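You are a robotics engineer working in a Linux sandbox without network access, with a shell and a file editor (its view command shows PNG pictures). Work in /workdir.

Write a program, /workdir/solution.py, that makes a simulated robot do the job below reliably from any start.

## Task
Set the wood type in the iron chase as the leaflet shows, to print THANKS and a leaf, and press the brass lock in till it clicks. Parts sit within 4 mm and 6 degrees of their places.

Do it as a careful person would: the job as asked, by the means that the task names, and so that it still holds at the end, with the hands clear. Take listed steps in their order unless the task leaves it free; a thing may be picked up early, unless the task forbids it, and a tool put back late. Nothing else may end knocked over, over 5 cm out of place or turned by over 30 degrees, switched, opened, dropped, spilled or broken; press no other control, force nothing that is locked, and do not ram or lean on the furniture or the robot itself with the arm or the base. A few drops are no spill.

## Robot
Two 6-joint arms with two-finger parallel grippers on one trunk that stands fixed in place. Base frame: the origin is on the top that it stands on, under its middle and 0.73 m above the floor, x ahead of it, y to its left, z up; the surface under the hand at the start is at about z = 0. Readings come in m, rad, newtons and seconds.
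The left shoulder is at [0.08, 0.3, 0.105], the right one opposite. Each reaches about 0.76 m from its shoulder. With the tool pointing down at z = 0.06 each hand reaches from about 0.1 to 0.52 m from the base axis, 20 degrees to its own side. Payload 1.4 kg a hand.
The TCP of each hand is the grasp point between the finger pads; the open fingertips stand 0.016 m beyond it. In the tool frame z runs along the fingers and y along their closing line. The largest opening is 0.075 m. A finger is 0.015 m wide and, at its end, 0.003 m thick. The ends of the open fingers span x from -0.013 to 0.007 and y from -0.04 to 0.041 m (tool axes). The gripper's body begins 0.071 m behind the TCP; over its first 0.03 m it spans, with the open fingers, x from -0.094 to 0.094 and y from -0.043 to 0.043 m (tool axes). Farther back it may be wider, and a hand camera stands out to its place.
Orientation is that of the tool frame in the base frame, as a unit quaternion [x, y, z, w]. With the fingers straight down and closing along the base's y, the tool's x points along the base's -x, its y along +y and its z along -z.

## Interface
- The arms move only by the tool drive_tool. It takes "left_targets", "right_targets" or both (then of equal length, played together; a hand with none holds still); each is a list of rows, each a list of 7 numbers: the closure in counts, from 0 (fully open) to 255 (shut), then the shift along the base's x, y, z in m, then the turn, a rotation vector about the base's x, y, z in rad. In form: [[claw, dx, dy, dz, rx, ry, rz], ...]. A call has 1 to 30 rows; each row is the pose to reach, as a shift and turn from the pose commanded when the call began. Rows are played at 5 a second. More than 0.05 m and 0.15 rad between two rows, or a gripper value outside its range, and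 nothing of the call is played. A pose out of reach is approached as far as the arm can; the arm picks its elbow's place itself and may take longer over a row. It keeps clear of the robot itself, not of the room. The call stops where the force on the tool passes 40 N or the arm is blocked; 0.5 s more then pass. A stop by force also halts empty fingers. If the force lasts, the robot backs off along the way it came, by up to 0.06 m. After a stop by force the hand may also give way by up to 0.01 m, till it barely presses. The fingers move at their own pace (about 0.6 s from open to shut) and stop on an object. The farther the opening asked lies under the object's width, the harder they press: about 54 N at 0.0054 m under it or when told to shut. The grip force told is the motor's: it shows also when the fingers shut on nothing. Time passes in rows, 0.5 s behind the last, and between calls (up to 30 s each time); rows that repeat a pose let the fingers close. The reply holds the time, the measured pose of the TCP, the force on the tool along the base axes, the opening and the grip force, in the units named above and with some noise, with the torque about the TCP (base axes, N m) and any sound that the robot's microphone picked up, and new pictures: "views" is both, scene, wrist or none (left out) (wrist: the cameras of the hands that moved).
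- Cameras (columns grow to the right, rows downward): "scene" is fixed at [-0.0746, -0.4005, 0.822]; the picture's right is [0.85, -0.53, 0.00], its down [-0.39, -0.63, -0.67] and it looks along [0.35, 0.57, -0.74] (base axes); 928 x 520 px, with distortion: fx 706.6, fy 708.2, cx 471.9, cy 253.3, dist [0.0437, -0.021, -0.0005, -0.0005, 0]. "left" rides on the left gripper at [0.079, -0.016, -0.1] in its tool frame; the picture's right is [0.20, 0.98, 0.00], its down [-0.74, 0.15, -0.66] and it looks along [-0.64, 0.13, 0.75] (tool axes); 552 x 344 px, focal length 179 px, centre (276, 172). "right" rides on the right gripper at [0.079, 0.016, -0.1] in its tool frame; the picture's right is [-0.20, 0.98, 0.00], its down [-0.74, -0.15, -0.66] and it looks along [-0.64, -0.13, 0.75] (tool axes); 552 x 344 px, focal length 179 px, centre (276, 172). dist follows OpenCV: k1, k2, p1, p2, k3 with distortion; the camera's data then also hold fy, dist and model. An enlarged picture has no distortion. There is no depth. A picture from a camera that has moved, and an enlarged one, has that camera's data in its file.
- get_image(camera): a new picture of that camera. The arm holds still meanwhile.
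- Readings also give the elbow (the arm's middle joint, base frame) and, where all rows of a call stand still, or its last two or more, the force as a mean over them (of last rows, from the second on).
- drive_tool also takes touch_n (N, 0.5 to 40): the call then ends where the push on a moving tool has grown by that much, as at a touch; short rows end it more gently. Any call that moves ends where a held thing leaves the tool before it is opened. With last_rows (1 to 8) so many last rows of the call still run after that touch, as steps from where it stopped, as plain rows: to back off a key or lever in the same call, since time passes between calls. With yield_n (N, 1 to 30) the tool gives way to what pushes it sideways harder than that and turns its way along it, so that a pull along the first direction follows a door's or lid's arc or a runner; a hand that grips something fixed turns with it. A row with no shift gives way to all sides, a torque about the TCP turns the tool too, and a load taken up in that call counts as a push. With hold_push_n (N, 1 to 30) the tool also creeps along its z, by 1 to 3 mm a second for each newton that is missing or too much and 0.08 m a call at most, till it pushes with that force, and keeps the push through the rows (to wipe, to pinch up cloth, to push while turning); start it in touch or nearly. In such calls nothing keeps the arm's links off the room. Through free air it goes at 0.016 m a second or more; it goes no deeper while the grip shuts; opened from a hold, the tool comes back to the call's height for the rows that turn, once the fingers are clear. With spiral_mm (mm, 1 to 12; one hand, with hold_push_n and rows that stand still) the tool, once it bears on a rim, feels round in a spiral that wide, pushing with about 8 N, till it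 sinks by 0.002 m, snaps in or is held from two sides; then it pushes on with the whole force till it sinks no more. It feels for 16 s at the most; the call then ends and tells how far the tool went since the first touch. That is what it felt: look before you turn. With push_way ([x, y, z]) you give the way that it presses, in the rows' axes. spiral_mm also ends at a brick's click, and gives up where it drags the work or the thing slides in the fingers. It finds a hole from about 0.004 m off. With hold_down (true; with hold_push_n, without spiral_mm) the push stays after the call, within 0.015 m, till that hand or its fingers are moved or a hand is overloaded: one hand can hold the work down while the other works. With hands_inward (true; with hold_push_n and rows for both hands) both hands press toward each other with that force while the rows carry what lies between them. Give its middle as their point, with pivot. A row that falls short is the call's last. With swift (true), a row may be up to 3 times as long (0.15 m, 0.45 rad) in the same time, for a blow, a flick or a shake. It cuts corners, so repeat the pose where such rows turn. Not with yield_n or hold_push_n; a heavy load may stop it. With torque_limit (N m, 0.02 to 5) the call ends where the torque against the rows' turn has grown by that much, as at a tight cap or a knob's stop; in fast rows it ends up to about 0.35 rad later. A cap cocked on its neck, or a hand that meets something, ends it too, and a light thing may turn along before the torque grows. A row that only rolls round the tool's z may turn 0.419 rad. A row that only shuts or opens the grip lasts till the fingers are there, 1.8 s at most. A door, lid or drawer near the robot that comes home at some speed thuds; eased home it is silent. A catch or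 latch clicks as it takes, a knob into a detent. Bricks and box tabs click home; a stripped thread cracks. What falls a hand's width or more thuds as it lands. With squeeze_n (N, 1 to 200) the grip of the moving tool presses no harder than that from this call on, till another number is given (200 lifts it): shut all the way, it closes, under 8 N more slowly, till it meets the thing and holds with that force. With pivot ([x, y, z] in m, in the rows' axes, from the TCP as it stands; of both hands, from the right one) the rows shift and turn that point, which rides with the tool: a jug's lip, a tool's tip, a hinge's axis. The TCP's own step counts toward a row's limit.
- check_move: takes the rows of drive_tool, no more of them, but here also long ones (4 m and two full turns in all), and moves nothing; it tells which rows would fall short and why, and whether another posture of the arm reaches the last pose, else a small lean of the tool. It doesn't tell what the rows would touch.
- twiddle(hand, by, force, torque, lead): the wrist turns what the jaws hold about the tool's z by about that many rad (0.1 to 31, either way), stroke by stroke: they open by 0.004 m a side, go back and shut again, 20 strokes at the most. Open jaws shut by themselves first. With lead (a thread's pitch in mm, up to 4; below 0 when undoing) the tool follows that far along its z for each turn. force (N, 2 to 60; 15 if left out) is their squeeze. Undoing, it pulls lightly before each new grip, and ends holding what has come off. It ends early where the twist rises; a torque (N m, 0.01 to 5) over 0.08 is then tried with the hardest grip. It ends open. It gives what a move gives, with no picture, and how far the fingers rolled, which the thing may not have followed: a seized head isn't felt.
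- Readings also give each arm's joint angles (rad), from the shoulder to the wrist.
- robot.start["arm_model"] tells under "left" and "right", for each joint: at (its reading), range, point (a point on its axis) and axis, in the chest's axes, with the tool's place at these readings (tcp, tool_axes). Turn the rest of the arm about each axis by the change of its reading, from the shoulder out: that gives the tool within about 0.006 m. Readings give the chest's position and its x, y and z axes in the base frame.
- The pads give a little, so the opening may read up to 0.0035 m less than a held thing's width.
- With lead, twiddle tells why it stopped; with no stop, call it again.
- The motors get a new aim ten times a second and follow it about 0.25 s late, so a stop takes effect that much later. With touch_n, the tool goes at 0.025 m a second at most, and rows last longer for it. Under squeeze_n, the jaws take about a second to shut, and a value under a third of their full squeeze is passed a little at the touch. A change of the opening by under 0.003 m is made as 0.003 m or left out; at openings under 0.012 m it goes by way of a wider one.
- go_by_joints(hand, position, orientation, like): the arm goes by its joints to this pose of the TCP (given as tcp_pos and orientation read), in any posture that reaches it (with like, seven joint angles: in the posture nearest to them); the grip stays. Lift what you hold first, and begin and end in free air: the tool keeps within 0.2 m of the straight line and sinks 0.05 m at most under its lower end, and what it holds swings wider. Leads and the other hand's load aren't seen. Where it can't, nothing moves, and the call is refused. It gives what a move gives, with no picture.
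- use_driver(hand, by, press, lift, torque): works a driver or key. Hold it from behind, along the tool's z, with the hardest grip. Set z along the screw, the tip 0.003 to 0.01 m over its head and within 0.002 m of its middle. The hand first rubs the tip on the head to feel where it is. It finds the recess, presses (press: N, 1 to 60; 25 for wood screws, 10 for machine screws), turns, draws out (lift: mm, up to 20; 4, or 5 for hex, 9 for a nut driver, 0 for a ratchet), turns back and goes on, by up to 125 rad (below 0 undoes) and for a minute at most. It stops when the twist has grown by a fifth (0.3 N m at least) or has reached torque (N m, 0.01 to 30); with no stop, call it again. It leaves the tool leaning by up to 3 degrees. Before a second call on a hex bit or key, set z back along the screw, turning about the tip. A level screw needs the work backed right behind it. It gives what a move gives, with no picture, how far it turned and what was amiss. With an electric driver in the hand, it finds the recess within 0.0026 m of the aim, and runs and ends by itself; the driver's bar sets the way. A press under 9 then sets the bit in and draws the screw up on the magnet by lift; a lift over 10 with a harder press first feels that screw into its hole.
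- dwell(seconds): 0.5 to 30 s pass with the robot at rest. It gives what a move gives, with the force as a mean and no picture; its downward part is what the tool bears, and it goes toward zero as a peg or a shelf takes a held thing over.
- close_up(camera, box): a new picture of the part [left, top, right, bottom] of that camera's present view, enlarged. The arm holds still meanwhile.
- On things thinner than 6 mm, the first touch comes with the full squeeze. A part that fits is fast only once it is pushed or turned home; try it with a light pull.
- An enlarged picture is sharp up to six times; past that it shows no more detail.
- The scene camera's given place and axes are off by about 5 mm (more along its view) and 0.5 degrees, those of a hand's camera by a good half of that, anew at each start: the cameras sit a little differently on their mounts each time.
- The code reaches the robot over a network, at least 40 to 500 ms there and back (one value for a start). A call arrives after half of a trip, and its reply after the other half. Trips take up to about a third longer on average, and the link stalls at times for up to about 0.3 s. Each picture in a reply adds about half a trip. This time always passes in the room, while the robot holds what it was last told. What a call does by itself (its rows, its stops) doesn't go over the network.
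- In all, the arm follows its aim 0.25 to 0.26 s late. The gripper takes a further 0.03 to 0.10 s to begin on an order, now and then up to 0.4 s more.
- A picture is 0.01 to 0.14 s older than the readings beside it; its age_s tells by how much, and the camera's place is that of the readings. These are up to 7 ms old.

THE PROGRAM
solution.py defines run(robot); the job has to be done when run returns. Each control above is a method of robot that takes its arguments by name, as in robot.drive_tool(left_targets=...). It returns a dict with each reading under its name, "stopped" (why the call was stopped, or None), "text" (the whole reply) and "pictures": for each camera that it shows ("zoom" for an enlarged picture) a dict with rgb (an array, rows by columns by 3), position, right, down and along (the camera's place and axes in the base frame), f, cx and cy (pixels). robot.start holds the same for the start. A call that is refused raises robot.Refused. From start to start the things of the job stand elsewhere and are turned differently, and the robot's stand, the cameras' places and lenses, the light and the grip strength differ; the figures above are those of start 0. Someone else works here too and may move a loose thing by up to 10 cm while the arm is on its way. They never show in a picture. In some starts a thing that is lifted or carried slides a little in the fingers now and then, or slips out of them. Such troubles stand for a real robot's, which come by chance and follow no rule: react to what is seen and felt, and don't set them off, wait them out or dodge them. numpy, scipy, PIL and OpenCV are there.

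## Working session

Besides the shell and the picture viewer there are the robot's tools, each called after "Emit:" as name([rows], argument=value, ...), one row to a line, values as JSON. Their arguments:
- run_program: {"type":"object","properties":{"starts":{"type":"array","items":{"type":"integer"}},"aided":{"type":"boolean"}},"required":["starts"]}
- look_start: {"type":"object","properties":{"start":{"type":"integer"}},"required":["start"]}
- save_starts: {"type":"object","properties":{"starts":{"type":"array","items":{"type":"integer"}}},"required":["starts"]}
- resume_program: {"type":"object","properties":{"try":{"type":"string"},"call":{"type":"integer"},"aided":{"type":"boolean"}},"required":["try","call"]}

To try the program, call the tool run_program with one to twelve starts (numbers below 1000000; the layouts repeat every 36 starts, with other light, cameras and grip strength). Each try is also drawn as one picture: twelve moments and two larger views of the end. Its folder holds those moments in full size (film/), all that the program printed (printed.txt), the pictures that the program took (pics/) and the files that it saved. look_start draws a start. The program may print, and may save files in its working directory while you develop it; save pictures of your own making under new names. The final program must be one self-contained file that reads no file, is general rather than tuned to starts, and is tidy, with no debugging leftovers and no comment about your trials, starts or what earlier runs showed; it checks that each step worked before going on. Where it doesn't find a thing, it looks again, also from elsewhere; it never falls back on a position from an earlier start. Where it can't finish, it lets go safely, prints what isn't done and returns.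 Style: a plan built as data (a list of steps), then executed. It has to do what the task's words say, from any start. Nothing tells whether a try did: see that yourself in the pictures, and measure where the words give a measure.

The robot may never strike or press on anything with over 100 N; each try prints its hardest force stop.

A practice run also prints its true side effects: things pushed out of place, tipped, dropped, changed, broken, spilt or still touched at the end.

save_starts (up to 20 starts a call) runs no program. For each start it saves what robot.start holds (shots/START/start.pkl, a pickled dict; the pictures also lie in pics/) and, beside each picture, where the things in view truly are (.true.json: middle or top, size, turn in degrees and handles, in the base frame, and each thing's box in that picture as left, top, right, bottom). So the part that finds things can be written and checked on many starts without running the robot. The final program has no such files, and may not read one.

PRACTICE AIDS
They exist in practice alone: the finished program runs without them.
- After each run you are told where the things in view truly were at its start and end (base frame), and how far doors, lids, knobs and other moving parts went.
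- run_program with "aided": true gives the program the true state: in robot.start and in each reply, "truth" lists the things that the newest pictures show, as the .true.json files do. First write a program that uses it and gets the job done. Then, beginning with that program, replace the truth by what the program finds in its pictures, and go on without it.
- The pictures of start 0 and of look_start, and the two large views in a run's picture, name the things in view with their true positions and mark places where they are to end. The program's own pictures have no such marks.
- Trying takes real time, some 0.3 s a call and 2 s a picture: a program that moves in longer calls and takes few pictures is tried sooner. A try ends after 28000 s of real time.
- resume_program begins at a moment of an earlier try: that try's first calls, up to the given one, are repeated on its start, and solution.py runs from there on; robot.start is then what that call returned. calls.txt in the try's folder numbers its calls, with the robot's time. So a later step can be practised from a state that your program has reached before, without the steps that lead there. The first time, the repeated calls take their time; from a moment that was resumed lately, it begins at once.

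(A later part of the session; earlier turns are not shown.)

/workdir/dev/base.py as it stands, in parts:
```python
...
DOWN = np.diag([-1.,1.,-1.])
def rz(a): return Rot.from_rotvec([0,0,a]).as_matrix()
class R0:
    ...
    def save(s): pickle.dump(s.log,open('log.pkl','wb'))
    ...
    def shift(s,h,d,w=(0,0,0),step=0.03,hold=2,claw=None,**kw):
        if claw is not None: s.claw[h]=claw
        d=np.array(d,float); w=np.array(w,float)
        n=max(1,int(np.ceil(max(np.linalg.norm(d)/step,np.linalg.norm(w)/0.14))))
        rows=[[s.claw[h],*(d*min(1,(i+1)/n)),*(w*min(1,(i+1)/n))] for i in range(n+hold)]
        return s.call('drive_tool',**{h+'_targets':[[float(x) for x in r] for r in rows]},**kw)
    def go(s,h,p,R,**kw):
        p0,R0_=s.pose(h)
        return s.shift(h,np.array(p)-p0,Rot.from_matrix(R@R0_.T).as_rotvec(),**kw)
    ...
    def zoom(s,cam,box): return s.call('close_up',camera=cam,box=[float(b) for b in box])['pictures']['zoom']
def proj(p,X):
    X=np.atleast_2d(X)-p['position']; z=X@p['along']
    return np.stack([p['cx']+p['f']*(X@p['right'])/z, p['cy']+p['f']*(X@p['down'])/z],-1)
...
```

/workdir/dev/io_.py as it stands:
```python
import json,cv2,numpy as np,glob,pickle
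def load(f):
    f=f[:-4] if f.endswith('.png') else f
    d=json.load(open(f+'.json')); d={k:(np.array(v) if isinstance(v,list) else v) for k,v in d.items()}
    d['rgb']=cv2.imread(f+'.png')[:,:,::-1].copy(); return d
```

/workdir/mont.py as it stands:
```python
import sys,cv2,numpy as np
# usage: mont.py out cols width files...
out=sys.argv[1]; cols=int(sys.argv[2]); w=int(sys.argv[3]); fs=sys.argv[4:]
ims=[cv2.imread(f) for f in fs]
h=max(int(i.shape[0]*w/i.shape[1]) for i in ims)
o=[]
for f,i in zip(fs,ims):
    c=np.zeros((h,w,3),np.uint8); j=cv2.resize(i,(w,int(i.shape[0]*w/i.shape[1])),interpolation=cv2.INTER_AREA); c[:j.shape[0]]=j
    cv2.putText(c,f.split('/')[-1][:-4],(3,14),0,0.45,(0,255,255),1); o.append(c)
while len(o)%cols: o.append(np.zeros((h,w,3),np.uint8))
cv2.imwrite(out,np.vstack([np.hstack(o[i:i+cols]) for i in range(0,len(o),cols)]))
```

View /workdir/m.png

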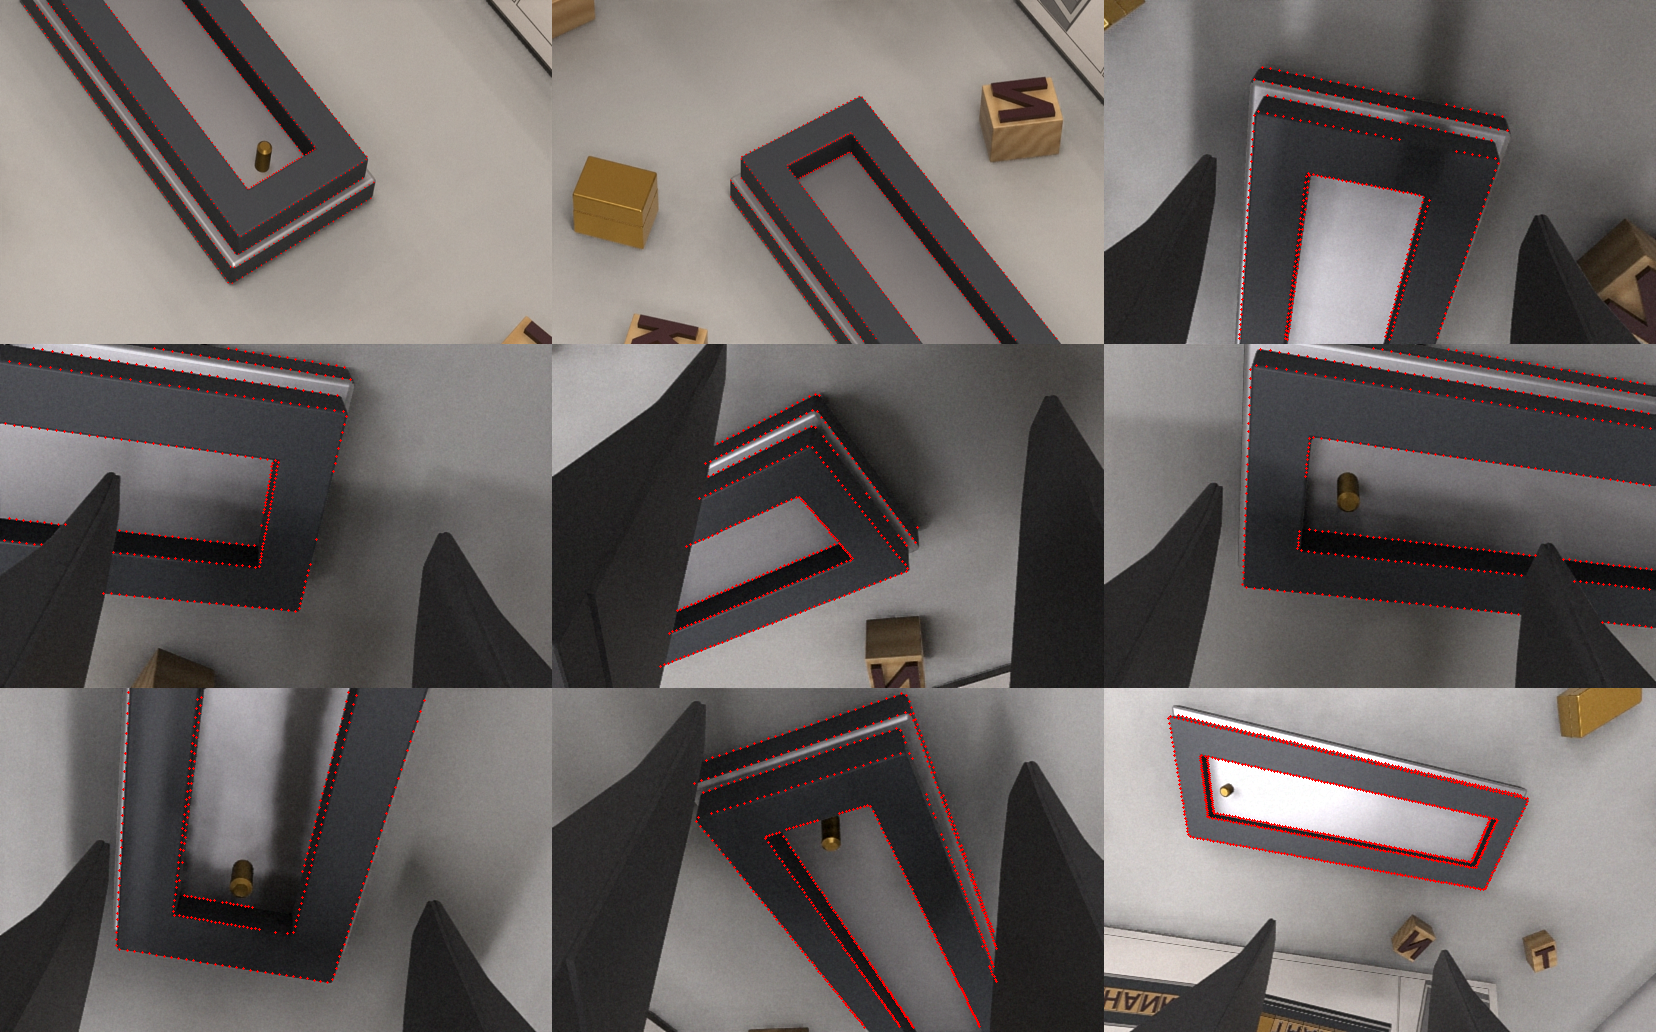

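```bash
cd /workdir; mkdir -p src; cat > dev/glyph0.py <<'EOF'
import sys; sys.path.insert(0,'dev')
from io_ import *
from scipy.spatial.transform import Rotation as Rot
from scipy.optimize import least_squares
from scipy.ndimage import map_coordinates, gaussian_filter
np.set_printoptions(precision=2,suppress=True,linewidth=200)
P='runs/004_start0/pics/%03d_zoom'
B={'leaf':(30,-6,[7,10]),'lock':(22,-138,[14,17,21]),'K':(22,44,[24,28,31]),'A':(26,36,[35,38,42]),'S':(20,90,[45,49,52]),'N':(24,67,[56,59,63]),'T':(21,128,[66,70,73]),'H':(23,-167,[89,92,96])}
def pr(p,R,t,X):
    Y=(X@R.T+t); return np.stack([p['cx']+p['f']*Y[...,0]/Y[...,2],p['cy']+p['f']*Y[...,1]/Y[...,2]],-1)
def sil(dim,eye,n=25):
    h=np.array(dim)/2; c=np.array([0,0,h[2]]); e=eye-c; X=[];T=[];N=[]
    for a in range(3):
        b,d=(a+1)%3,(a+2)%3
        for sb in(-1,1):
            for sd in(-1,1):
                if (e[b]*sb>h[b])!=(e[d]*sd>h[d]):
                    x=np.zeros((n,3)); x[:,a]=np.linspace(-.9,.9,n); x[:,b]=sb; x[:,d]=sd; X.append(x); T.append(np.tile(np.eye(3)[a],(n,1)))
    return np.vstack(X),np.vstack(T)
U=lambda X,dim:(X+[0,0,1])*np.array(dim)/2
def search(G,u,tn,n,L):
    s=np.arange(-L,L+.1,.5)
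    prof=sum(map_coordinates(G,[(u[:,1,None]+n[:,1,None]*s+tn[:,1,None]*k),(u[:,0,None]+n[:,0,None]*s+tn[:,0,None]*k)],order=1,mode='nearest') for k in(-2,-1,0,1,2))/5
    gr=np.gradient(prof,axis=1); i=np.clip((gr*np.exp(-(s/L)**2)).argmax(1),1,len(s)-2); r=np.arange(len(u))
    a,b,c=gr[r,i-1],gr[r,i],gr[r,i+1]; off=s[i]+.5*np.clip(.5*(a-c)/np.minimum(a-2*b+c,-1e-6),-1,1)
    H,W=G.shape
    return u+n*off[:,None],(b>1)&(u[:,0]>4)&(u[:,0]<W-4)&(u[:,1]>4)&(u[:,1]<H-4)
def meas(p,R,t,dim,L):
    X,T=sil(dim,-R.T@t); u=pr(p,R,t,U(X,dim)); tn=pr(p,R,t,U(X,dim)+T*.1)-u; tn/=np.linalg.norm(tn,axis=1)[:,None]; n=np.stack([-tn[:,1],tn[:,0]],1)
    n*=np.sign(((u.mean(0)-u)*n).sum(1))[:,None]
    v,ok=search(p['y'],u,tn,n,L); return X[ok],v[ok],n[ok]
upd=lambda R,t,x:(Rot.from_rotvec(x[:3]).as_matrix()@R,t+x[3:])
if __name__=='__main__':
  out={}; ims=[]
  for k,(w,yaw,ids) in B.items():
    dim=np.array([w,32,21. if k!='lock' else 22]); V=[]
    for i in ids:
        p=load(P%i); p['cx']-=.5; p['cy']-=.5; f=p['rgb'].astype(float); p['y']=gaussian_filter(f[...,1]*.7+f[...,0]*.3-f[...,2],1.)
        Rc=Rot.from_matrix(np.stack([p['right'],p['down'],p['along']],1)).as_matrix()
        m=(p['y']/(gaussian_filter(f[...,1],1)+10)>.25).astype(np.uint8); n_,lab,st,c=cv2.connectedComponentsWithStats(m); m=(lab==1+st[1:,4].argmax()).astype(np.uint8)
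        hull=cv2.convexHull(cv2.findNonZero(m)); M=cv2.moments(hull); c=np.array([M['m10'],M['m01']])/M['m00']
        d=np.r_[(c-[p['cx'],p['cy']])/p['f'],1]; t=d*(11-p['position'][2]*1000)/(Rc@d)[2]
        R=Rc.T@Rot.from_euler('z',yaw,degrees=True).as_matrix(); t=t-R@[0,0,11]
        for L in (40,25,15,8,4):
            m=meas(p,R,t,dim,L)
            x=least_squares(lambda x:np.r_[((pr(p,*upd(R,t,x),U(m[0],dim))-m[1])*m[2]).sum(1),x[:3]*L*2,x[3:]*.01],np.zeros(6),loss='cauchy',f_scale=L/4).x
            R,t=upd(R,t,x)
        V.append([p,R,t,Rc])
    for L in (4,3):
        M=[meas(v[0],v[1],v[2],dim,L) for v in V]
        def res(x):
            d=[x[0],32,x[1]]
            return np.concatenate([((pr(v[0],*upd(v[1],v[2],x[2+6*i:8+6*i]),U(m[0],d))-m[1])*m[2]).sum(1) for i,(v,m) in enumerate(zip(V,M))])
        s=least_squares(res,np.r_[dim[0],dim[2],np.zeros(6*len(V))],loss='cauchy',f_scale=.7); dim=np.array([s.x[0],32,s.x[1]])
        for i,v in enumerate(V): v[1],v[2]=upd(v[1],v[2],s.x[2+6*i:8+6*i])
    print(k,dim,round(np.median(abs(s.fun)),2),[np.round((v[3]@v[1])[:2,2]*57.3,1).tolist() for v in V])
    out[k]=(dim,V); row=[]
    for p,R,t,_ in V:
        xs,ys=np.meshgrid(np.arange(-17,17,.1)+.05,np.arange(17,-17,-.1)-.05); u=pr(p,R,t,np.stack([xs,ys,xs*0+23.3],-1)).astype(np.float32)
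        row.append(cv2.remap(p['rgb'][:,:,::-1],u[...,0],u[...,1],cv2.INTER_CUBIC))
    ims+=row
  pickle.dump(out,open('dev/glyph0.pkl','wb'))
  ims=[cv2.resize(i,(240,240),interpolation=cv2.INTER_AREA) for i in ims]; ims.append(ims[0]*0)
  cv2.imwrite('m.png',np.vstack([np.hstack(ims[i:i+8]) for i in (0,8,16)]))
EOF
python3 dev/glyph0.py
```

```text
leaf [30.24 32.   20.8 ] 0.12 [[-3.8, 0.3], [-4.0, -1.1]]
lock [22.   32.   22.52] 0.33 [[-0.4, 0.9], [-6.2, -3.2], [0.7, 13.4]]
K [21.97 32.   21.3 ] 0.2 [[-0.4, 5.1], [-4.3, 3.9], [-4.0, 2.3]]
A [25.22 32.   21.57] 0.13 [[-2.4, 3.8], [0.1, 1.8], [-0.4, 5.0]]
S [19.93 32.   21.07] 0.13 [[-0.3, 4.8], [-1.4, 5.0], [-11.3, -3.5]]
N [23.92 32.   20.68] 0.18 [[-3.8, 2.4], [-2.8, 3.0], [-3.0, 2.0]]
T [20.9  32.   20.97] 0.14 [[-4.0, 2.0], [-3.3, 0.8], [-4.1, 0.5]]
H [23.15 32.   21.62] 0.17 [[-1.0, -0.5], [-1.7, -1.6], [0.3, -1.8]]
```

View /workdir/m.png

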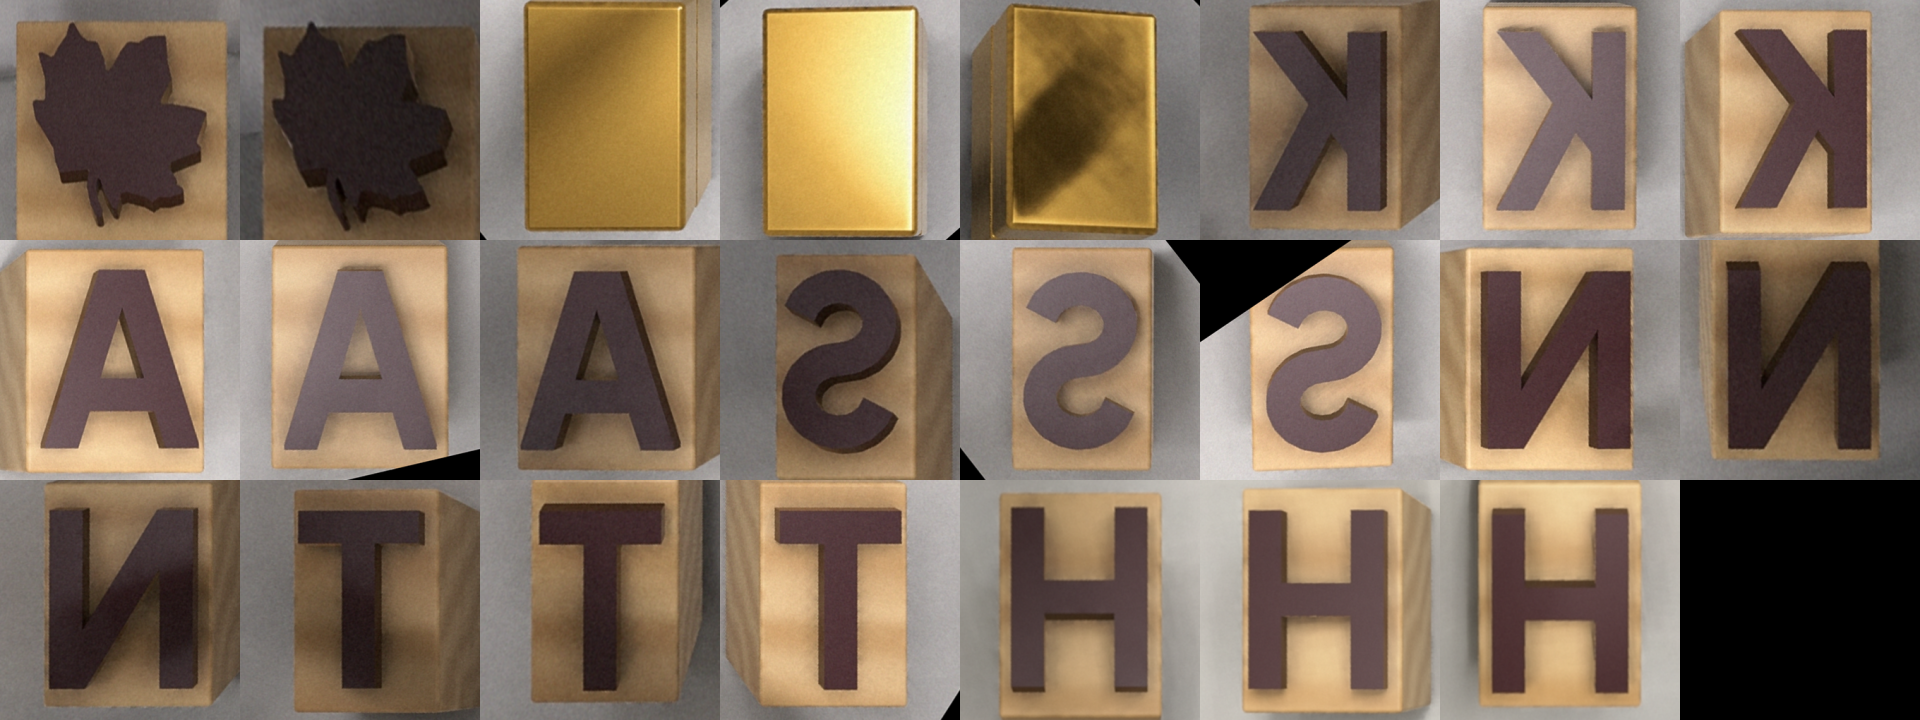

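```bash
cd /workdir; cat > dev/e4.py <<'EOF'
def run(robot):
    b=R0(robot)
    for h in ('left','right'):
        s=1 if h=='left' else -1
        b.go(h,[0.3,0.3*s,0.2],DOWN)
        b.go(h,[0.3,0.2*s,0.25] if s>0 else [0.25,-0.05,0.2],DOWN if s>0 else rz(0.9)@DOWN)
        for claw in (0,140,255):
            b.shift(h,[0,0,0],claw=claw,hold=4); print(claw,b.state[h+'_opening'],b.state[h+'_grip_force'])
            b.zoom(h,[88,100,464,334])
            b.zoom(h,[196,90,356,190])
        b.shift(h,[0,0,0],claw=0,hold=4)
        if s>0: b.go(h,[0.3,0.4,0.2],DOWN)
    b.go('right',[0.3,-0.3,0.2],DOWN)
    h='left'; sc=robot.start['pictures']['scene']
    for yaw in (-55,35,-145):
        p=[0.26,0.05,0.12]
        b.go(h,p,rz(np.radians(yaw))@DOWN,hold=3,claw=0)
        u=proj(sc,np.array(p)+[0,0,0.07])[0]
        b.zoom('scene',[u[0]-160,u[1]-90,u[0]+160,u[1]+90])
    b.save()
EOF
cat dev/base.py dev/e4.py > solution.py
```

```text
(no output)
```

Emit:
run_program(starts=[18], aided=true)

```text
start 18: the program ran to its end; ended at 35 s after 32 calls; force stops 0; side effects: none; picture: runs/006_start18/film.png
truly, at the start (base frame, m): leaf block middle [0.233, 0.348, 0.012], turned 112.0 degrees; letter s block middle [0.162, -0.073, 0.012], turned 89.0 degrees; letter k block middle [0.354, 0.308, 0.012], turned -158.0 degrees; letter n block middle [0.313, -0.01, 0.012], turned 50.0 degrees; letter a block middle [0.22, 0.076, 0.012], turned 106.0 degrees; letter h block middle [0.291, 0.401, 0.012], turned -62.0 degrees; letter t block middle [0.289, 0.319, 0.012], turned 12.0 degrees; brass lock middle [0.386, -0.048, 0.011], turned 54.0 degrees; leaf pane middle [0.365, -0.257, 0.01], turned -165.0 degrees; leaf pane middle [0.48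, -0.257, 0.01], turned 35.0 degrees; leaf pane middle [0.345, -0.185, 0.01], turned 91.0 degrees; iron chase middle [0.34, 0.16, 0.012], turned -90.0 degrees; leaf pane middle [0.479, -0.178, 0.01], turned 134.0 degrees; thanks type leaflet middle [0.567, 0.213, 0.133], turned -93.0 degrees; leaf pane middle [0.25, -0.279, 0.01], turned 74.0 degrees; large silicone mat middle [0.36, -0.44, 0.001], turned -90.0 degrees
truly, at the end (base frame, m): leaf block middle [0.233, 0.348, 0.012], turned 112.0 degrees; letter s block middle [0.162, -0.073, 0.012], turned 89.0 degrees; letter k block middle [0.354, 0.308, 0.012], turned -158.0 degrees; letter n block middle [0.313, -0.01, 0.012], turned 50.0 degrees; letter a block middle [0.22, 0.076, 0.012], turned 106.0 degrees; letter h block middle [0.291, 0.401, 0.012], turned -62.0 degrees; letter t block middle [0.289, 0.319, 0.012], turned 12.0 degrees; brass lock middle [0.386, -0.048, 0.011], turned 54.0 degrees; leaf pane middle [0.365, -0.257, 0.01], turned -165.0 degrees; iron chase middle [0.34, 0.16, 0.012], turned -90.0 degrees; leaf pane middle [0.25, -0.279, 0.01], turned 74.0 degrees; leaf pane middle [0.345, -0.185, 0.01], turned 91.0 degrees; leaf pane middle [0.237, -0.191, 0.01], turned 89.0 degrees; leaf pane middle [0.48, -0.257, 0.01], turned 35.0 degrees; leaf pane middle [0.479, -0.178, 0.01], turned 134.0 degrees; leaf frame middle [0.36, -0.442, 0.006], turned -90.0 degrees
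0 0.075 0.0
140 0.0337 0.0
255 0.0 44.4
0 0.075 0.0
140 0.034 0.1
255 0.0 44.2
```

```bash
cd /workdir; python3 mont.py m.png 4 480 $(ls runs/006_start18/pics/*zoom.png)
```

```text
(no output)
```

View /workdir/m.png

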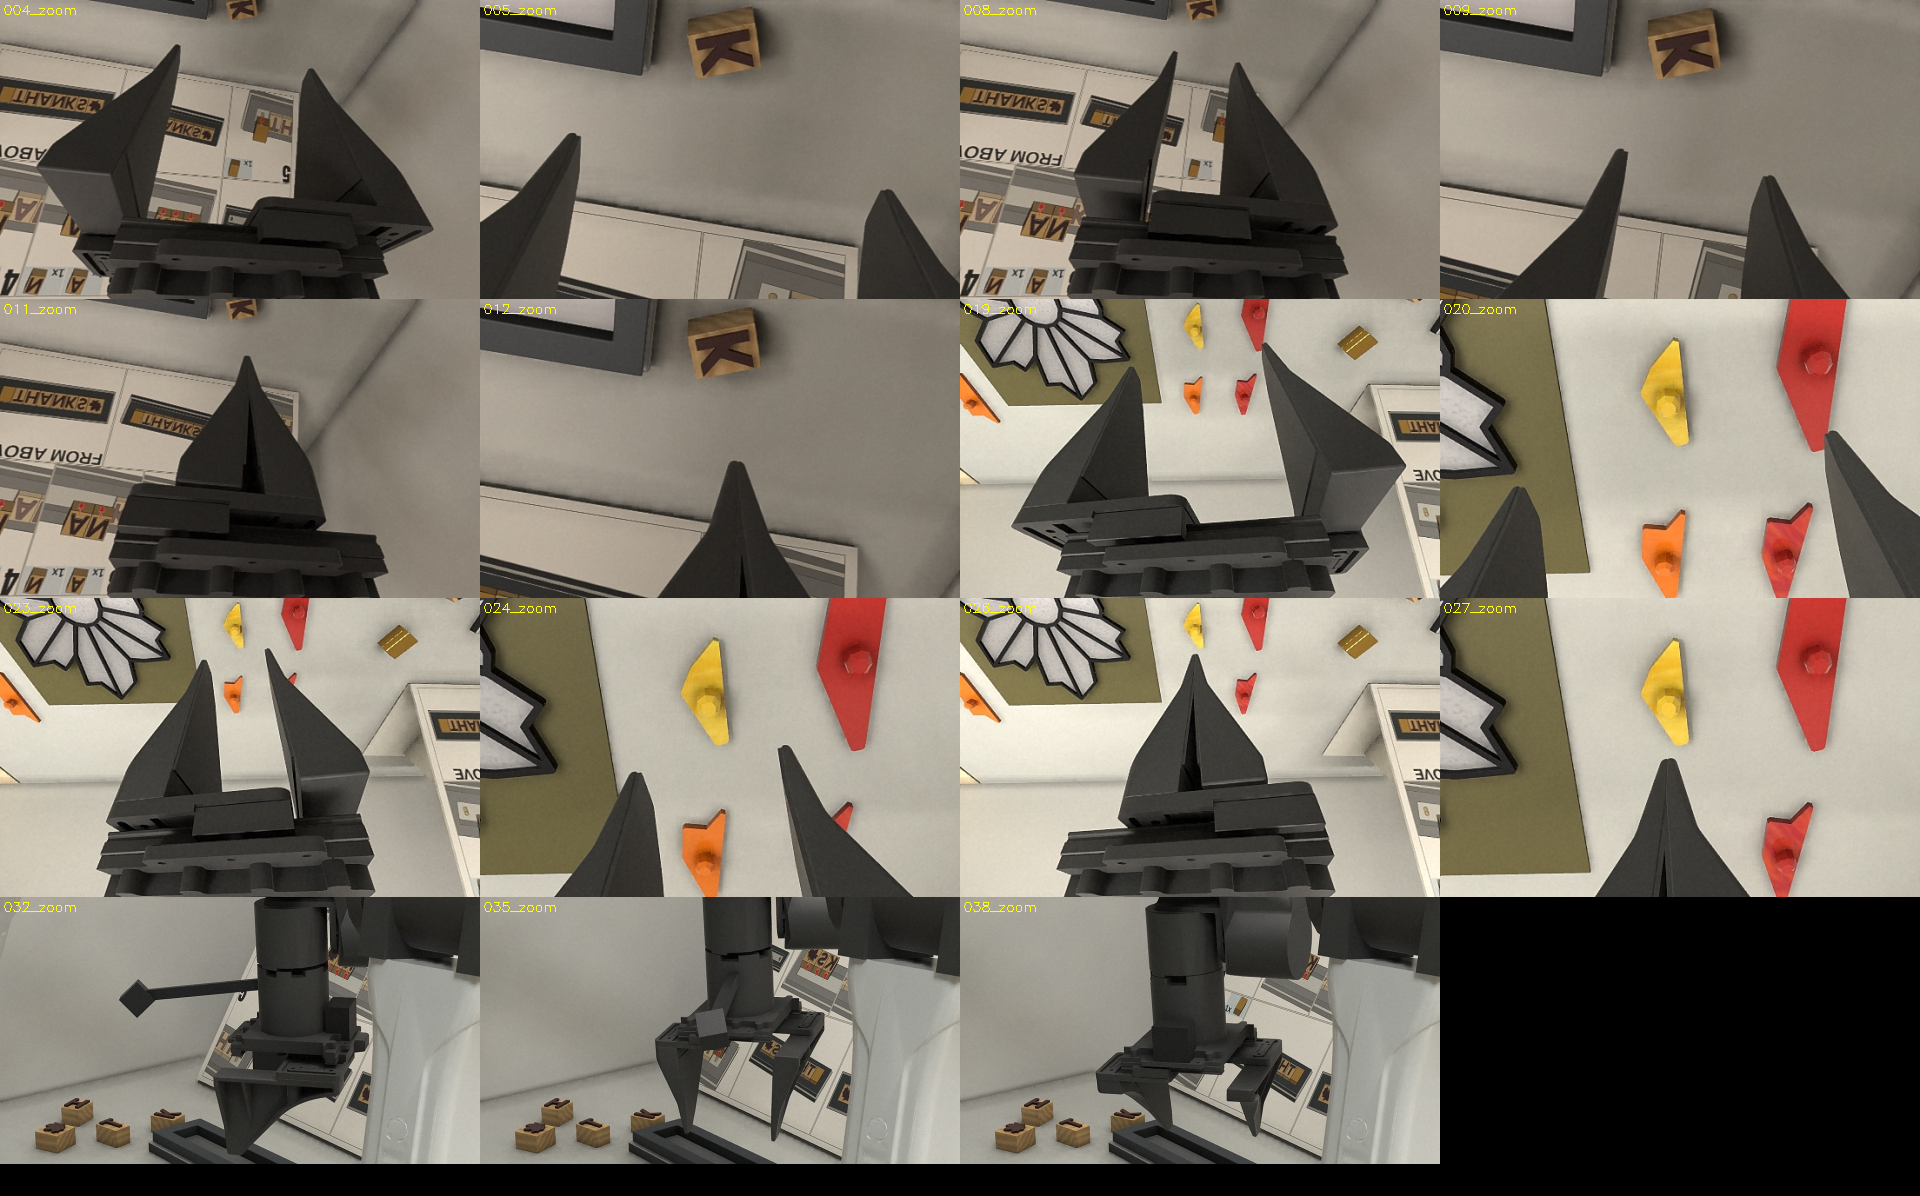

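```bash
cd /workdir; cat > dev/rect1.py <<'EOF'
import sys; sys.path.insert(0,'dev')
from io_ import *
def pr(p,X):
    X=X-p['position']; z=X@p['along']; x=(X@p['right'])/z; y=(X@p['down'])/z
    if 'dist' in p:
        r=x*x+y*y; k=1+p['dist'][0]*r+p['dist'][1]*r*r; x=x*k; y=y*k
    return np.stack([p['cx']-.5+p['f']*x,p['cy']-.5+p.get('fy',p['f'])*y],-1).astype(np.float32)
if __name__=='__main__':
    ims=[]
    for s in (0,2,10,12,13,7):
        p=load(f'shots/{s}/pics/000_scene')
        ys,xs=np.meshgrid(np.arange(1.0,-.3,-.002),np.arange(.8,-.15,-.002)); u=pr(p,np.stack([xs,ys,xs*0],-1))
        im=cv2.remap(p['rgb'][:,:,::-1],u[...,0],u[...,1],cv2.INTER_LINEAR)
        for y in np.arange(-.2,1,.1):
            cv2.line(im,(int((1-y)/.002),0),(int((1-y)/.002),600),(0,255,255),1); cv2.putText(im,'%.1f'%y,(int((1-y)/.002)+2,470),0,.4,(0,0,255))
        for x in np.arange(-.1,.8,.1): cv2.putText(im,'-%.1f'%x,(0,int((.8-x)/.002)+4),0,.4,(0,0,255))
        cv2.putText(im,str(s),(40,30),0,1,(0,0,255)); ims.append(im)
    cv2.imwrite('m.png',np.vstack([np.hstack(ims[:3]),np.hstack(ims[3:])]))
    from scipy.optimize import least_squares
    p=load('runs/002_start0/pics/001_zoom'); p['position']=p['position']+np.array([-.0065,-.001,.005])
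    from scipy.spatial.transform import Rotation as Rot
    for k in('right','down','along'): p[k]=Rot.from_rotvec(np.radians([-.23,-.3,-.05])).apply(p[k])
    def pts(x):
        R=Rot.from_euler('z',x[2]).as_matrix(); f=lambda a,b:np.array([x[0],x[1],0])+R@[b*np.sin(x[3]),a,b*np.cos(x[3])]
        return np.array([f(.21,x[4]),f(-.21,x[4]),f(.21,0),f(-.155,0)])
    U=np.array([[459,14],[794,253],[322,251]])
    s=least_squares(lambda x:np.r_[(pr({k:v for k,v in p.items()},pts(x)).astype(float)[:3]-U).ravel(),(x[4]*np.cos(x[3])-.265)*300],[.47,.08,0,.5,.3],diff_step=1e-3)
    print(s.x,np.degrees(s.x[2:4]),s.fun)
EOF
python3 dev/rect1.py
```

```text
[ 0.47576955  0.07955097 -0.01636616  0.51424218  0.30365234] [-0.93771186 29.46390669] [-0.24807739 -0.29194546  0.32098389  0.35507202 -0.18682861 -0.4414978
 -0.18609488]
```

View /workdir/m.png

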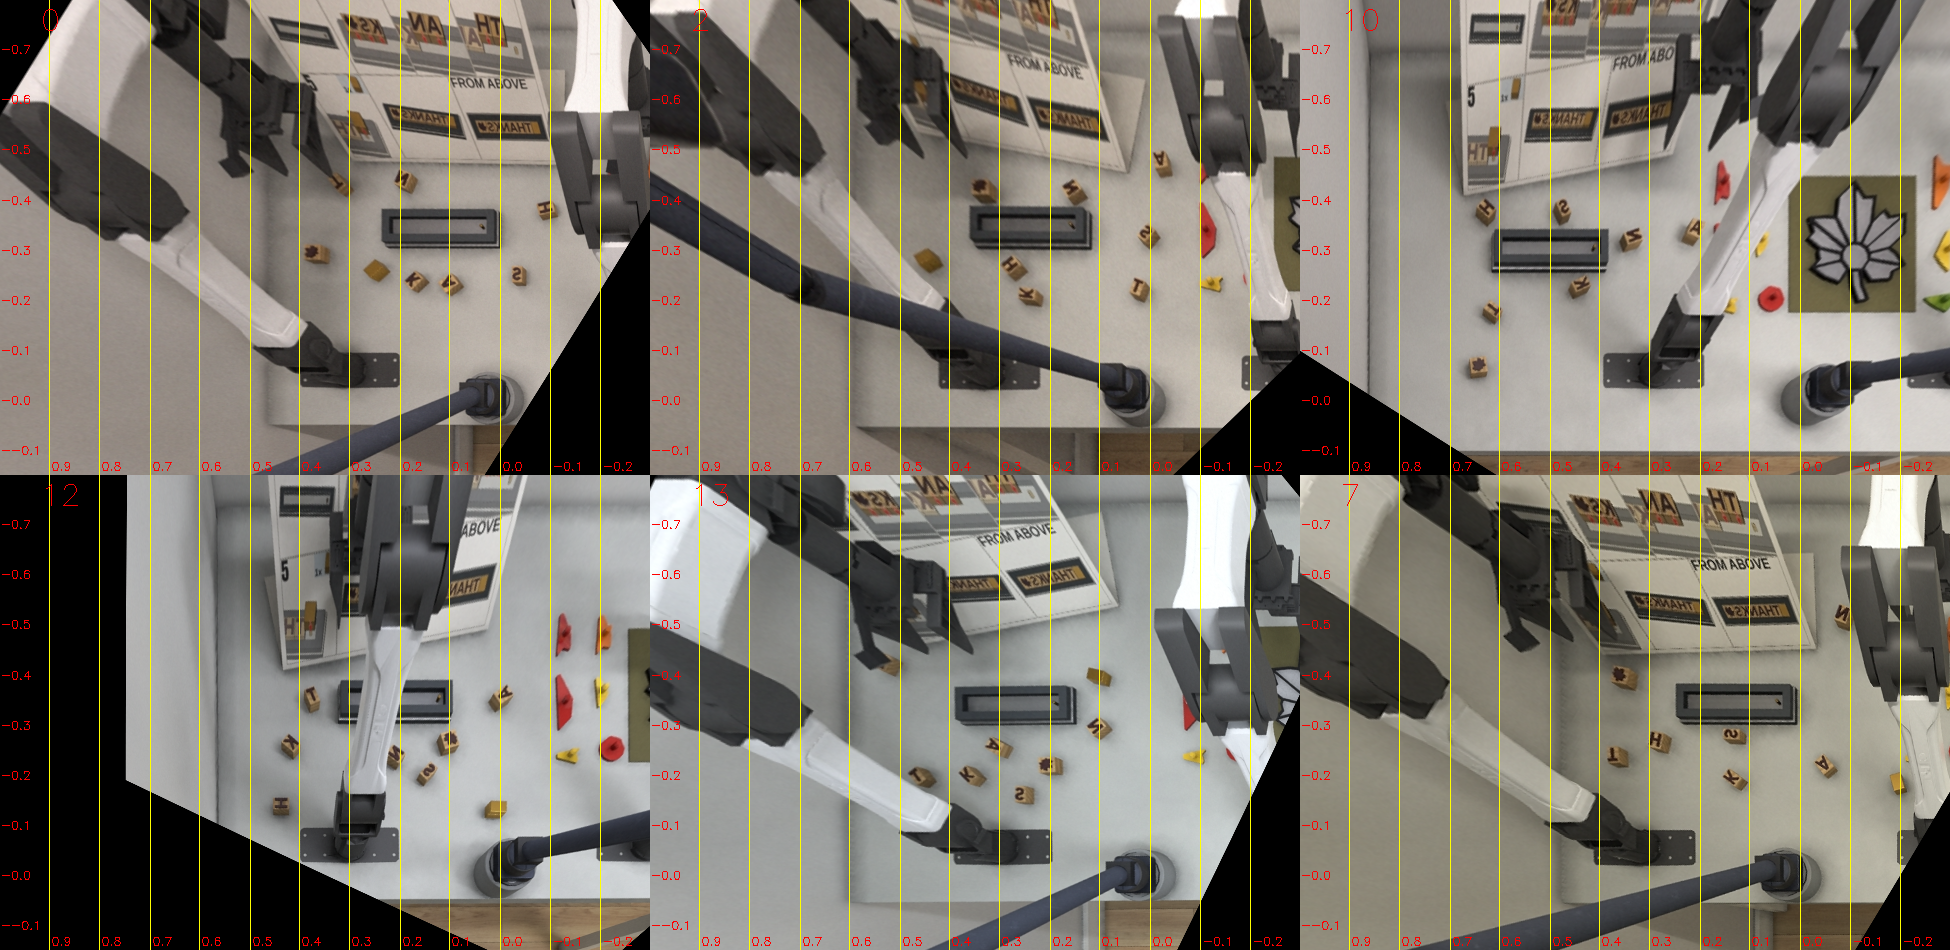

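```bash
cd /workdir; cat > dev/rect2.py <<'EOF'
import sys; sys.path.insert(0,'dev')
from rect1 import *
from scipy.spatial.transform import Rotation as Rot
ims=[]
for s in (0,1):
    p=load(f'shots/{s}/pics/000_scene')
    ys,xs=np.meshgrid(np.arange(.8,.2,-.002),np.arange(.5,-.1,-.002)); u=pr(p,np.stack([xs,ys,xs*0-.73],-1))
    im=cv2.remap(p['rgb'][:,:,::-1],u[...,0],u[...,1],cv2.INTER_LINEAR)
    for y in np.arange(.2,.8,.1):
        cv2.line(im,(int(round((.8-y)/.002)),0),(int(round((.8-y)/.002)),600),(0,255,255),1); cv2.putText(im,'%.1f'%y,(int((.8-y)/.002)+2,290),0,.4,(0,0,255))
    ims.append(im[:300,:300])
p=load('runs/002_start0/pics/001_zoom'); p['position']=p['position']+np.array([-.0065,-.001,.005])
for k in('right','down','along'): p[k]=Rot.from_rotvec(np.radians([-.23,-.3,-.05])).apply(p[k])
a,b=np.meshgrid(np.arange(.21,-.21,-.0005),np.arange(.305,0,-.0005))
X=np.array([.4758,.0796,0])+np.stack([b*np.sin(.514),a,b*np.cos(.514)],-1)@Rot.from_euler('z',-.0164).as_matrix().T
u=pr(p,X); im=cv2.remap(p['rgb'][:,:,::-1],u[...,0],u[...,1],cv2.INTER_LINEAR)
f=cv2.GaussianBlur(im,(0,0),2).astype(float); f/=np.median(f.reshape(-1,3),0)/170
m=((f[...,1]*.7+f[...,2]*.3-f[...,0])/(f[...,1]+25)>.15).astype(np.uint8); m=cv2.morphologyEx(m,cv2.MORPH_CLOSE,cv2.getStructuringElement(cv2.MORPH_ELLIPSE,(25,25)))
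for c in cv2.findContours(m,cv2.RETR_EXTERNAL,cv2.CHAIN_APPROX_NONE)[0]:
    if cv2.contourArea(c)>150:
        (x,y),(w,h),an=cv2.minAreaRect(c); cv2.polylines(im,[cv2.boxPoints(((x,y),(w,h),an)).astype(int)],True,(0,255,0))
        x,y,w,h=cv2.boundingRect(c); print(round(210-x/2),round(210-(x+w)/2),round(305-(y+h)/2),round(305-y/2),int(cv2.contourArea(c)/4))
cv2.imwrite('m.png',np.hstack([np.vstack(ims),im[:600]]))
EOF
python3 dev/rect2.py
```

```text
-65 -182 54 76 2357
200 142 43 87 1087
85 -29 62 94 2052
126 112 116 138 247
82 25 182 216 1472
-124 -171 181 219 1398
-23 -72 181 219 1546
-138 -152 248 270 212
-178 -192 248 270 218
-77 -90 248 270 224
18 7 258 270 102
43 36 258 270 54
70 64 257 270 63
-36 -52 248 270 264
```

View /workdir/m.png

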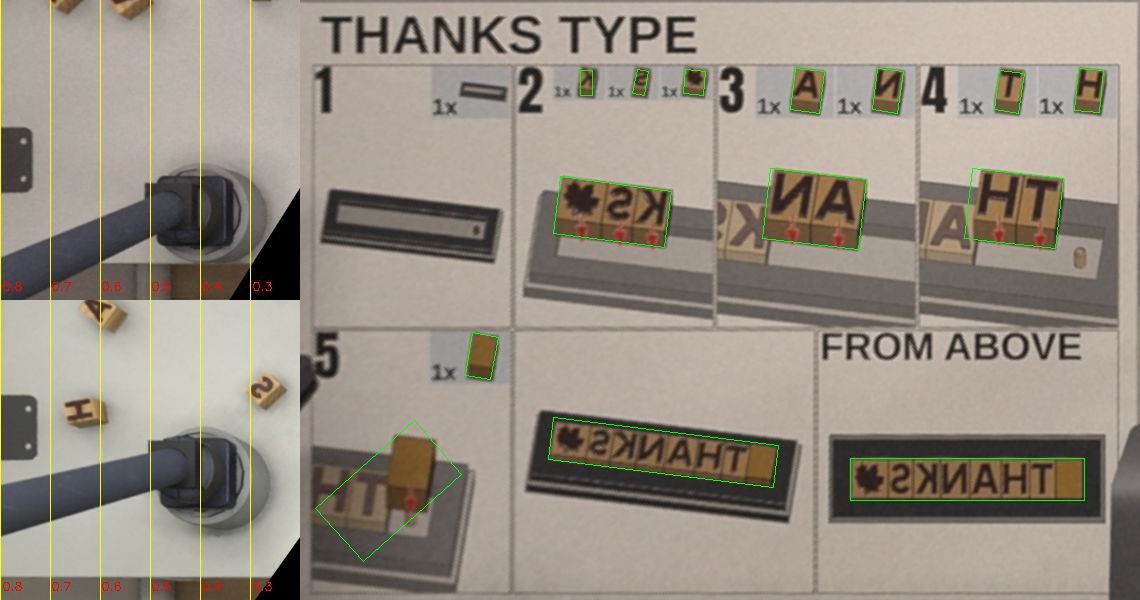

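```bash
cd /workdir
cat > dev/fing.py <<'EOF'
import sys; sys.path.insert(0,'dev')
from io_ import *
from scipy.spatial.transform import Rotation as Rot
from scipy.optimize import least_squares
from scipy.ndimage import map_coordinates, gaussian_filter
np.set_printoptions(precision=2,suppress=True,linewidth=200)
# nominal mount
M={}
for h in('left','right'):
    L=[]
    for s in range(20):
        st=pickle.load(open(f'shots/{s}/start.pkl','rb')); p=st['pictures'][h]; am=st['arm_model'][h]
        Rt=Rot.from_quat(st[h+'_orientation']).as_matrix(); Rc=np.stack([p['right'],p['down'],p['along']],1)
        L.append(np.r_[Rt.T@(p['position']-st[h+'_tcp_pos'])*1000,np.degrees(Rot.from_matrix(Rt.T@Rc).as_rotvec())])
    L=np.array(L); print(h,L.mean(0),L.std(0)); M[h]=L.mean(0)
Rm=Rot.from_rotvec(np.radians(M['left'][3:])).as_matrix(); tm=M['left'][:3]
def pr(p,X,d=0):
    Y=(X-tm-d)@Rm; return np.stack([p['cx']-.5+p['f']*Y[...,0]/Y[...,2],p['cy']-.5+p['f']*Y[...,1]/Y[...,2]],-1)
def ray(p,u): return np.r_[(u-[p['cx']-.5,p['cy']-.5])/p['f'],1]@Rm.T
if __name__=='__main__':
  # contours in clean pictures
  C={}
  for i,o in((77,75),(79,43),(82,34)):
    p=load('runs/004_start0/pics/%03d_zoom'%i); g=cv2.resize(gaussian_filter(p['rgb'].astype(np.float32).mean(2),.6),None,fx=4,fy=4,interpolation=cv2.INTER_CUBIC)
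    m=(g<112).astype(np.uint8); m[:480]=0; m[:,2150:]=0
    cs=sorted(cv2.findContours(m,cv2.RETR_EXTERNAL,cv2.CHAIN_APPROX_NONE)[0],key=cv2.contourArea)[-2:]; cs.sort(key=lambda c:c[:,0,0].mean())
    for k,c in enumerate(cs):
        a=(cv2.approxPolyDP(c,3.5,True)[:,0]+.5)/4-.5; top=a[:,1].min(); a=a[a[:,1]<top+110]; print(o,k,a.tolist())
        c=(c[:,0]+.5)/4-.5; c=c[c[:,1]<top+3]; C[o,k]=(p,np.array([c[:,0].mean(),top]))
  for k,sg in((0,-1),(1,1)):
    r=least_squares(lambda x:np.concatenate([pr(C[o,k][0],x+[0,sg*o/2,0])-C[o,k][1] for o in(75,43,34)]),np.zeros(3)); print('apex',k,r.x,r.fun)
EOF
python3 dev/fing.py
```

```text
left [ 78.8  -16.39 -99.68 -34.39 -27.95  74.7 ] [0.4  0.36 0.16 0.06 0.07 0.06]
right [ 78.98  16.41 -99.98 -29.52 -36.28  96.82] [0.45 0.53 0.13 0.07 0.07 0.06]
75 0 [[139.375, 134.375], [133.625, 131.375], [129.125, 132.125], [74.625, 194.375], [126.875, 240.625], [138.625, 173.875]]
75 1 [[536.875, 141.625], [532.875, 150.875], [529.875, 153.375], [529.125, 158.625], [526.875, 159.125], [524.625, 155.875], [524.125, 160.625], [520.625, 161.625], [520.625, 162.875], [523.375, 164.375], [521.125, 165.875], [520.875, 167.875], [517.125, 170.125], [514.375, 166.625], [513.375, 169.625], [511.625, 170.125], [511.375, 172.625], [509.625, 173.375], [509.875, 174.625], [511.375, 172.875], [513.875, 172.625], [516.125, 176.125], [510.875, 176.125], [510.625, 178.125], [505.875, 182.625], [505.125, 179.625], [503.625, 179.125], [505.125, 184.875], [502.125, 186.375], [499.875, 191.375], [496.625, 192.875], [499.125, 197.375], [497.375, 197.875], [494.875, 194.375], [494.375, 187.625], [496.375, 186.125], [493.875, 187.375], [489.125, 186.625], [489.875, 189.875], [492.875, 188.625], [493.375, 189.875], [491.875, 192.125], [489.875, 191.125], [488.875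, 192.875], [492.625, 192.625], [493.625, 196.375], [496.375, 198.125], [493.875, 199.375], [490.125, 195.375], [492.875, 200.375], [490.625, 200.375], [487.125, 206.625], [485.375, 205.875], [489.625, 200.125], [483.875, 201.875], [485.625, 204.125], [483.875, 206.375], [481.125, 205.375], [482.375, 208.875], [479.375, 214.375], [473.875, 212.875], [472.125, 211.125], [470.875, 215.875], [466.125, 216.375], [466.375, 218.375], [463.625, 217.875], [463.875, 220.625], [466.875, 222.375], [466.125, 223.875], [468.625, 226.875], [469.125, 229.875], [466.875, 228.875], [440.875, 187.625], [436.125, 184.625], [428.625, 185.375], [422.875, 196.125], [419.375, 196.625], [420.875, 198.875], [417.875, 200.625], [417.625, 202.625], [418.875, 202.125], [419.125, 203.875], [413.875, 214.125], [413.125, 213.125], [408.875, 215.625], [407.875, 214.625], [405.875, 215.375], [403.875, 212.375], [400.875, 214.125], [398.375, 212.625], [395.375, 216.375], [397.875, 217.875], [395.125, 220.125], [395.125, 222.875], [393.125, 222.875], [392.625, 219.625], [394.375, 219.125], [390.375, 219.625], [388.125, 225.375], [384.125, 228.875], [384.125, 221.875], [381.125, 220.875], [382.625, 226.125], [380.875, 229.125], [382.625, 230.375], [382.875, 237.125], [378.125, 239.125], [377.375, 243.125], [380.375, 239.875], [382.125, 241.875], [380.875, 247.125], [385.875, 248.625], [498.875, 243.125], [509.125, 219.125], [514.125, 212.875], [519.125, 203.625], [519.125, 201.375], [521.625, 198.875], [536.875, 170.375]]
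43 0 [[204.875, 146.125], [202.125, 145.625], [199.375, 143.125], [193.625, 145.375], [158.625, 201.375], [147.875, 213.125], [198.875, 194.375]]
43 1 [[536.875, 145.625], [532.125, 157.125], [526.375, 160.875], [526.625, 164.375], [524.125, 166.125], [523.125, 171.375], [520.875, 172.375], [522.125, 174.375], [515.625, 176.625], [518.875, 178.375], [516.375, 181.625], [511.375, 178.375], [510.875, 180.875], [513.375, 182.125], [511.125, 184.625], [510.625, 188.875], [508.125, 190.125], [505.125, 187.625], [505.875, 191.875], [503.125, 190.875], [500.375, 194.125], [501.625, 196.875], [504.375, 198.125], [501.125, 200.375], [497.625, 199.375], [497.625, 202.875], [495.375, 205.375], [493.875, 204.875], [494.375, 202.125], [492.375, 201.375], [490.375, 204.625], [485.125, 203.875], [483.125, 206.625], [481.375, 204.375], [480.375, 205.375], [477.625, 204.375], [473.625, 208.875], [470.125, 208.625], [474.625, 212.875], [477.375, 213.125], [474.375, 214.875], [472.125, 214.875], [468.625, 210.375], [464.375, 208.125], [457.625, 209.875], [456.875, 207.875], [457.125, 212.875], [458.875, 215.375], [454.375, 214.375], [451.125, 216.875], [450.125, 220.625], [448.625, 219.625], [448.875, 216.125], [446.875, 218.375], [444.125, 217.625], [443.875, 216.125], [447.625, 212.875], [441.875, 215.625], [444.875, 220.875], [443.875, 221.875], [441.625, 220.125], [442.125, 225.875], [439.875, 224.375], [437.375, 224.875], [436.875, 227.625], [441.375, 227.375], [441.625, 229.875], [439.375, 230.375], [438.625, 233.625], [432.625, 234.125], [430.875, 233.125], [432.375, 230.625], [430.125, 230.125], [430.375, 234.875], [433.125, 236.375], [434.625, 234.625], [437.625, 239.875], [432.125, 241.875], [429.875, 239.625], [425.625, 240.875], [425.875, 242.625], [430.125, 242.875], [429.625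, 247.625], [431.125, 251.625], [429.875, 252.375], [428.125, 251.375], [428.375, 248.875], [426.125, 252.375], [425.125, 250.625], [423.125, 251.375], [417.125, 243.875], [382.875, 177.375], [378.625, 174.625], [370.875, 176.375], [359.625, 205.375], [500.375, 246.875], [502.875, 239.125], [507.875, 231.875], [510.875, 222.125], [517.375, 212.625], [516.875, 208.875], [521.625, 202.625], [525.375, 193.125], [527.875, 190.625], [533.125, 178.375], [536.875, 173.125]]
34 0 [[222.875, 149.375], [217.375, 146.375], [212.125, 148.375], [179.875, 204.875], [173.875, 212.625]]
34 1 [[536.875, 142.875], [534.875, 143.375], [535.375, 148.625], [533.875, 152.875], [530.875, 155.875], [528.375, 155.875], [529.125, 158.625], [527.875, 159.875], [525.125, 159.875], [525.125, 164.625], [521.625, 166.875], [522.125, 170.125], [517.625, 172.375], [518.875, 173.875], [518.125, 174.875], [511.625, 174.875], [511.375, 180.625], [508.125, 178.625], [510.625, 177.625], [509.875, 175.625], [507.125, 175.625], [507.125, 178.375], [504.875, 177.125], [501.125, 177.625], [502.375, 180.125], [501.125, 181.125], [499.875, 179.875], [498.125, 180.375], [497.875, 186.125], [492.875, 184.125], [495.125, 185.875], [493.625, 188.875], [490.625, 187.125], [487.125, 189.375], [486.125, 191.875], [483.375, 190.375], [480.625, 192.625], [482.875, 194.875], [479.375, 199.125], [478.125, 197.875], [480.125, 195.625], [479.875, 193.625], [477.875, 195.125], [473.375, 194.125], [475.875, 197.875], [474.375, 199.375], [471.625, 196.375], [471.375, 194.125], [465.125, 197.875], [462.125, 193.875], [460.375, 193.625], [460.125, 194.875], [464.875, 199.125], [464.375, 201.375], [461.875, 200.875], [459.875, 203.625], [459.625, 201.875], [457.625, 200.875], [456.875, 203.875], [450.875, 206.125], [449.125, 205.125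], [449.625, 203.125], [447.625, 203.625], [449.875, 209.625], [451.625, 210.875], [448.375, 211.875], [447.875, 207.875], [443.625, 212.625], [439.125, 215.125], [440.875, 216.125], [439.125, 216.375], [437.375, 220.875], [439.375, 223.625], [435.625, 225.125], [433.875, 227.625], [430.375, 227.625], [433.375, 229.625], [433.375, 231.875], [436.125, 231.625], [436.875, 232.875], [433.375, 233.875], [432.375, 235.625], [436.625, 237.625], [435.125, 239.875], [431.875, 238.875], [433.375, 244.375], [431.125, 247.625], [433.125, 249.375], [430.875, 250.625], [430.125, 247.875], [426.125, 246.375], [423.875, 247.125], [425.375, 247.875], [424.125, 249.375], [427.875, 250.625], [397.375, 239.875], [365.875, 174.125], [361.625, 171.625], [354.875, 172.875], [342.625, 208.875], [500.875, 247.375], [502.875, 240.125], [504.875, 238.125], [504.375, 235.875], [515.625, 216.875], [518.875, 207.125], [536.875, 172.875]]
apex 0 [ 7.76 -2.56 16.69] [-0.05  0.04  0.21 -0.01 -0.16 -0.04]
apex 1 [-287123.44  393748.22  617055.2 ] [-0.04  1.75 -0.29 -2.25  0.33  0.5 ]
```

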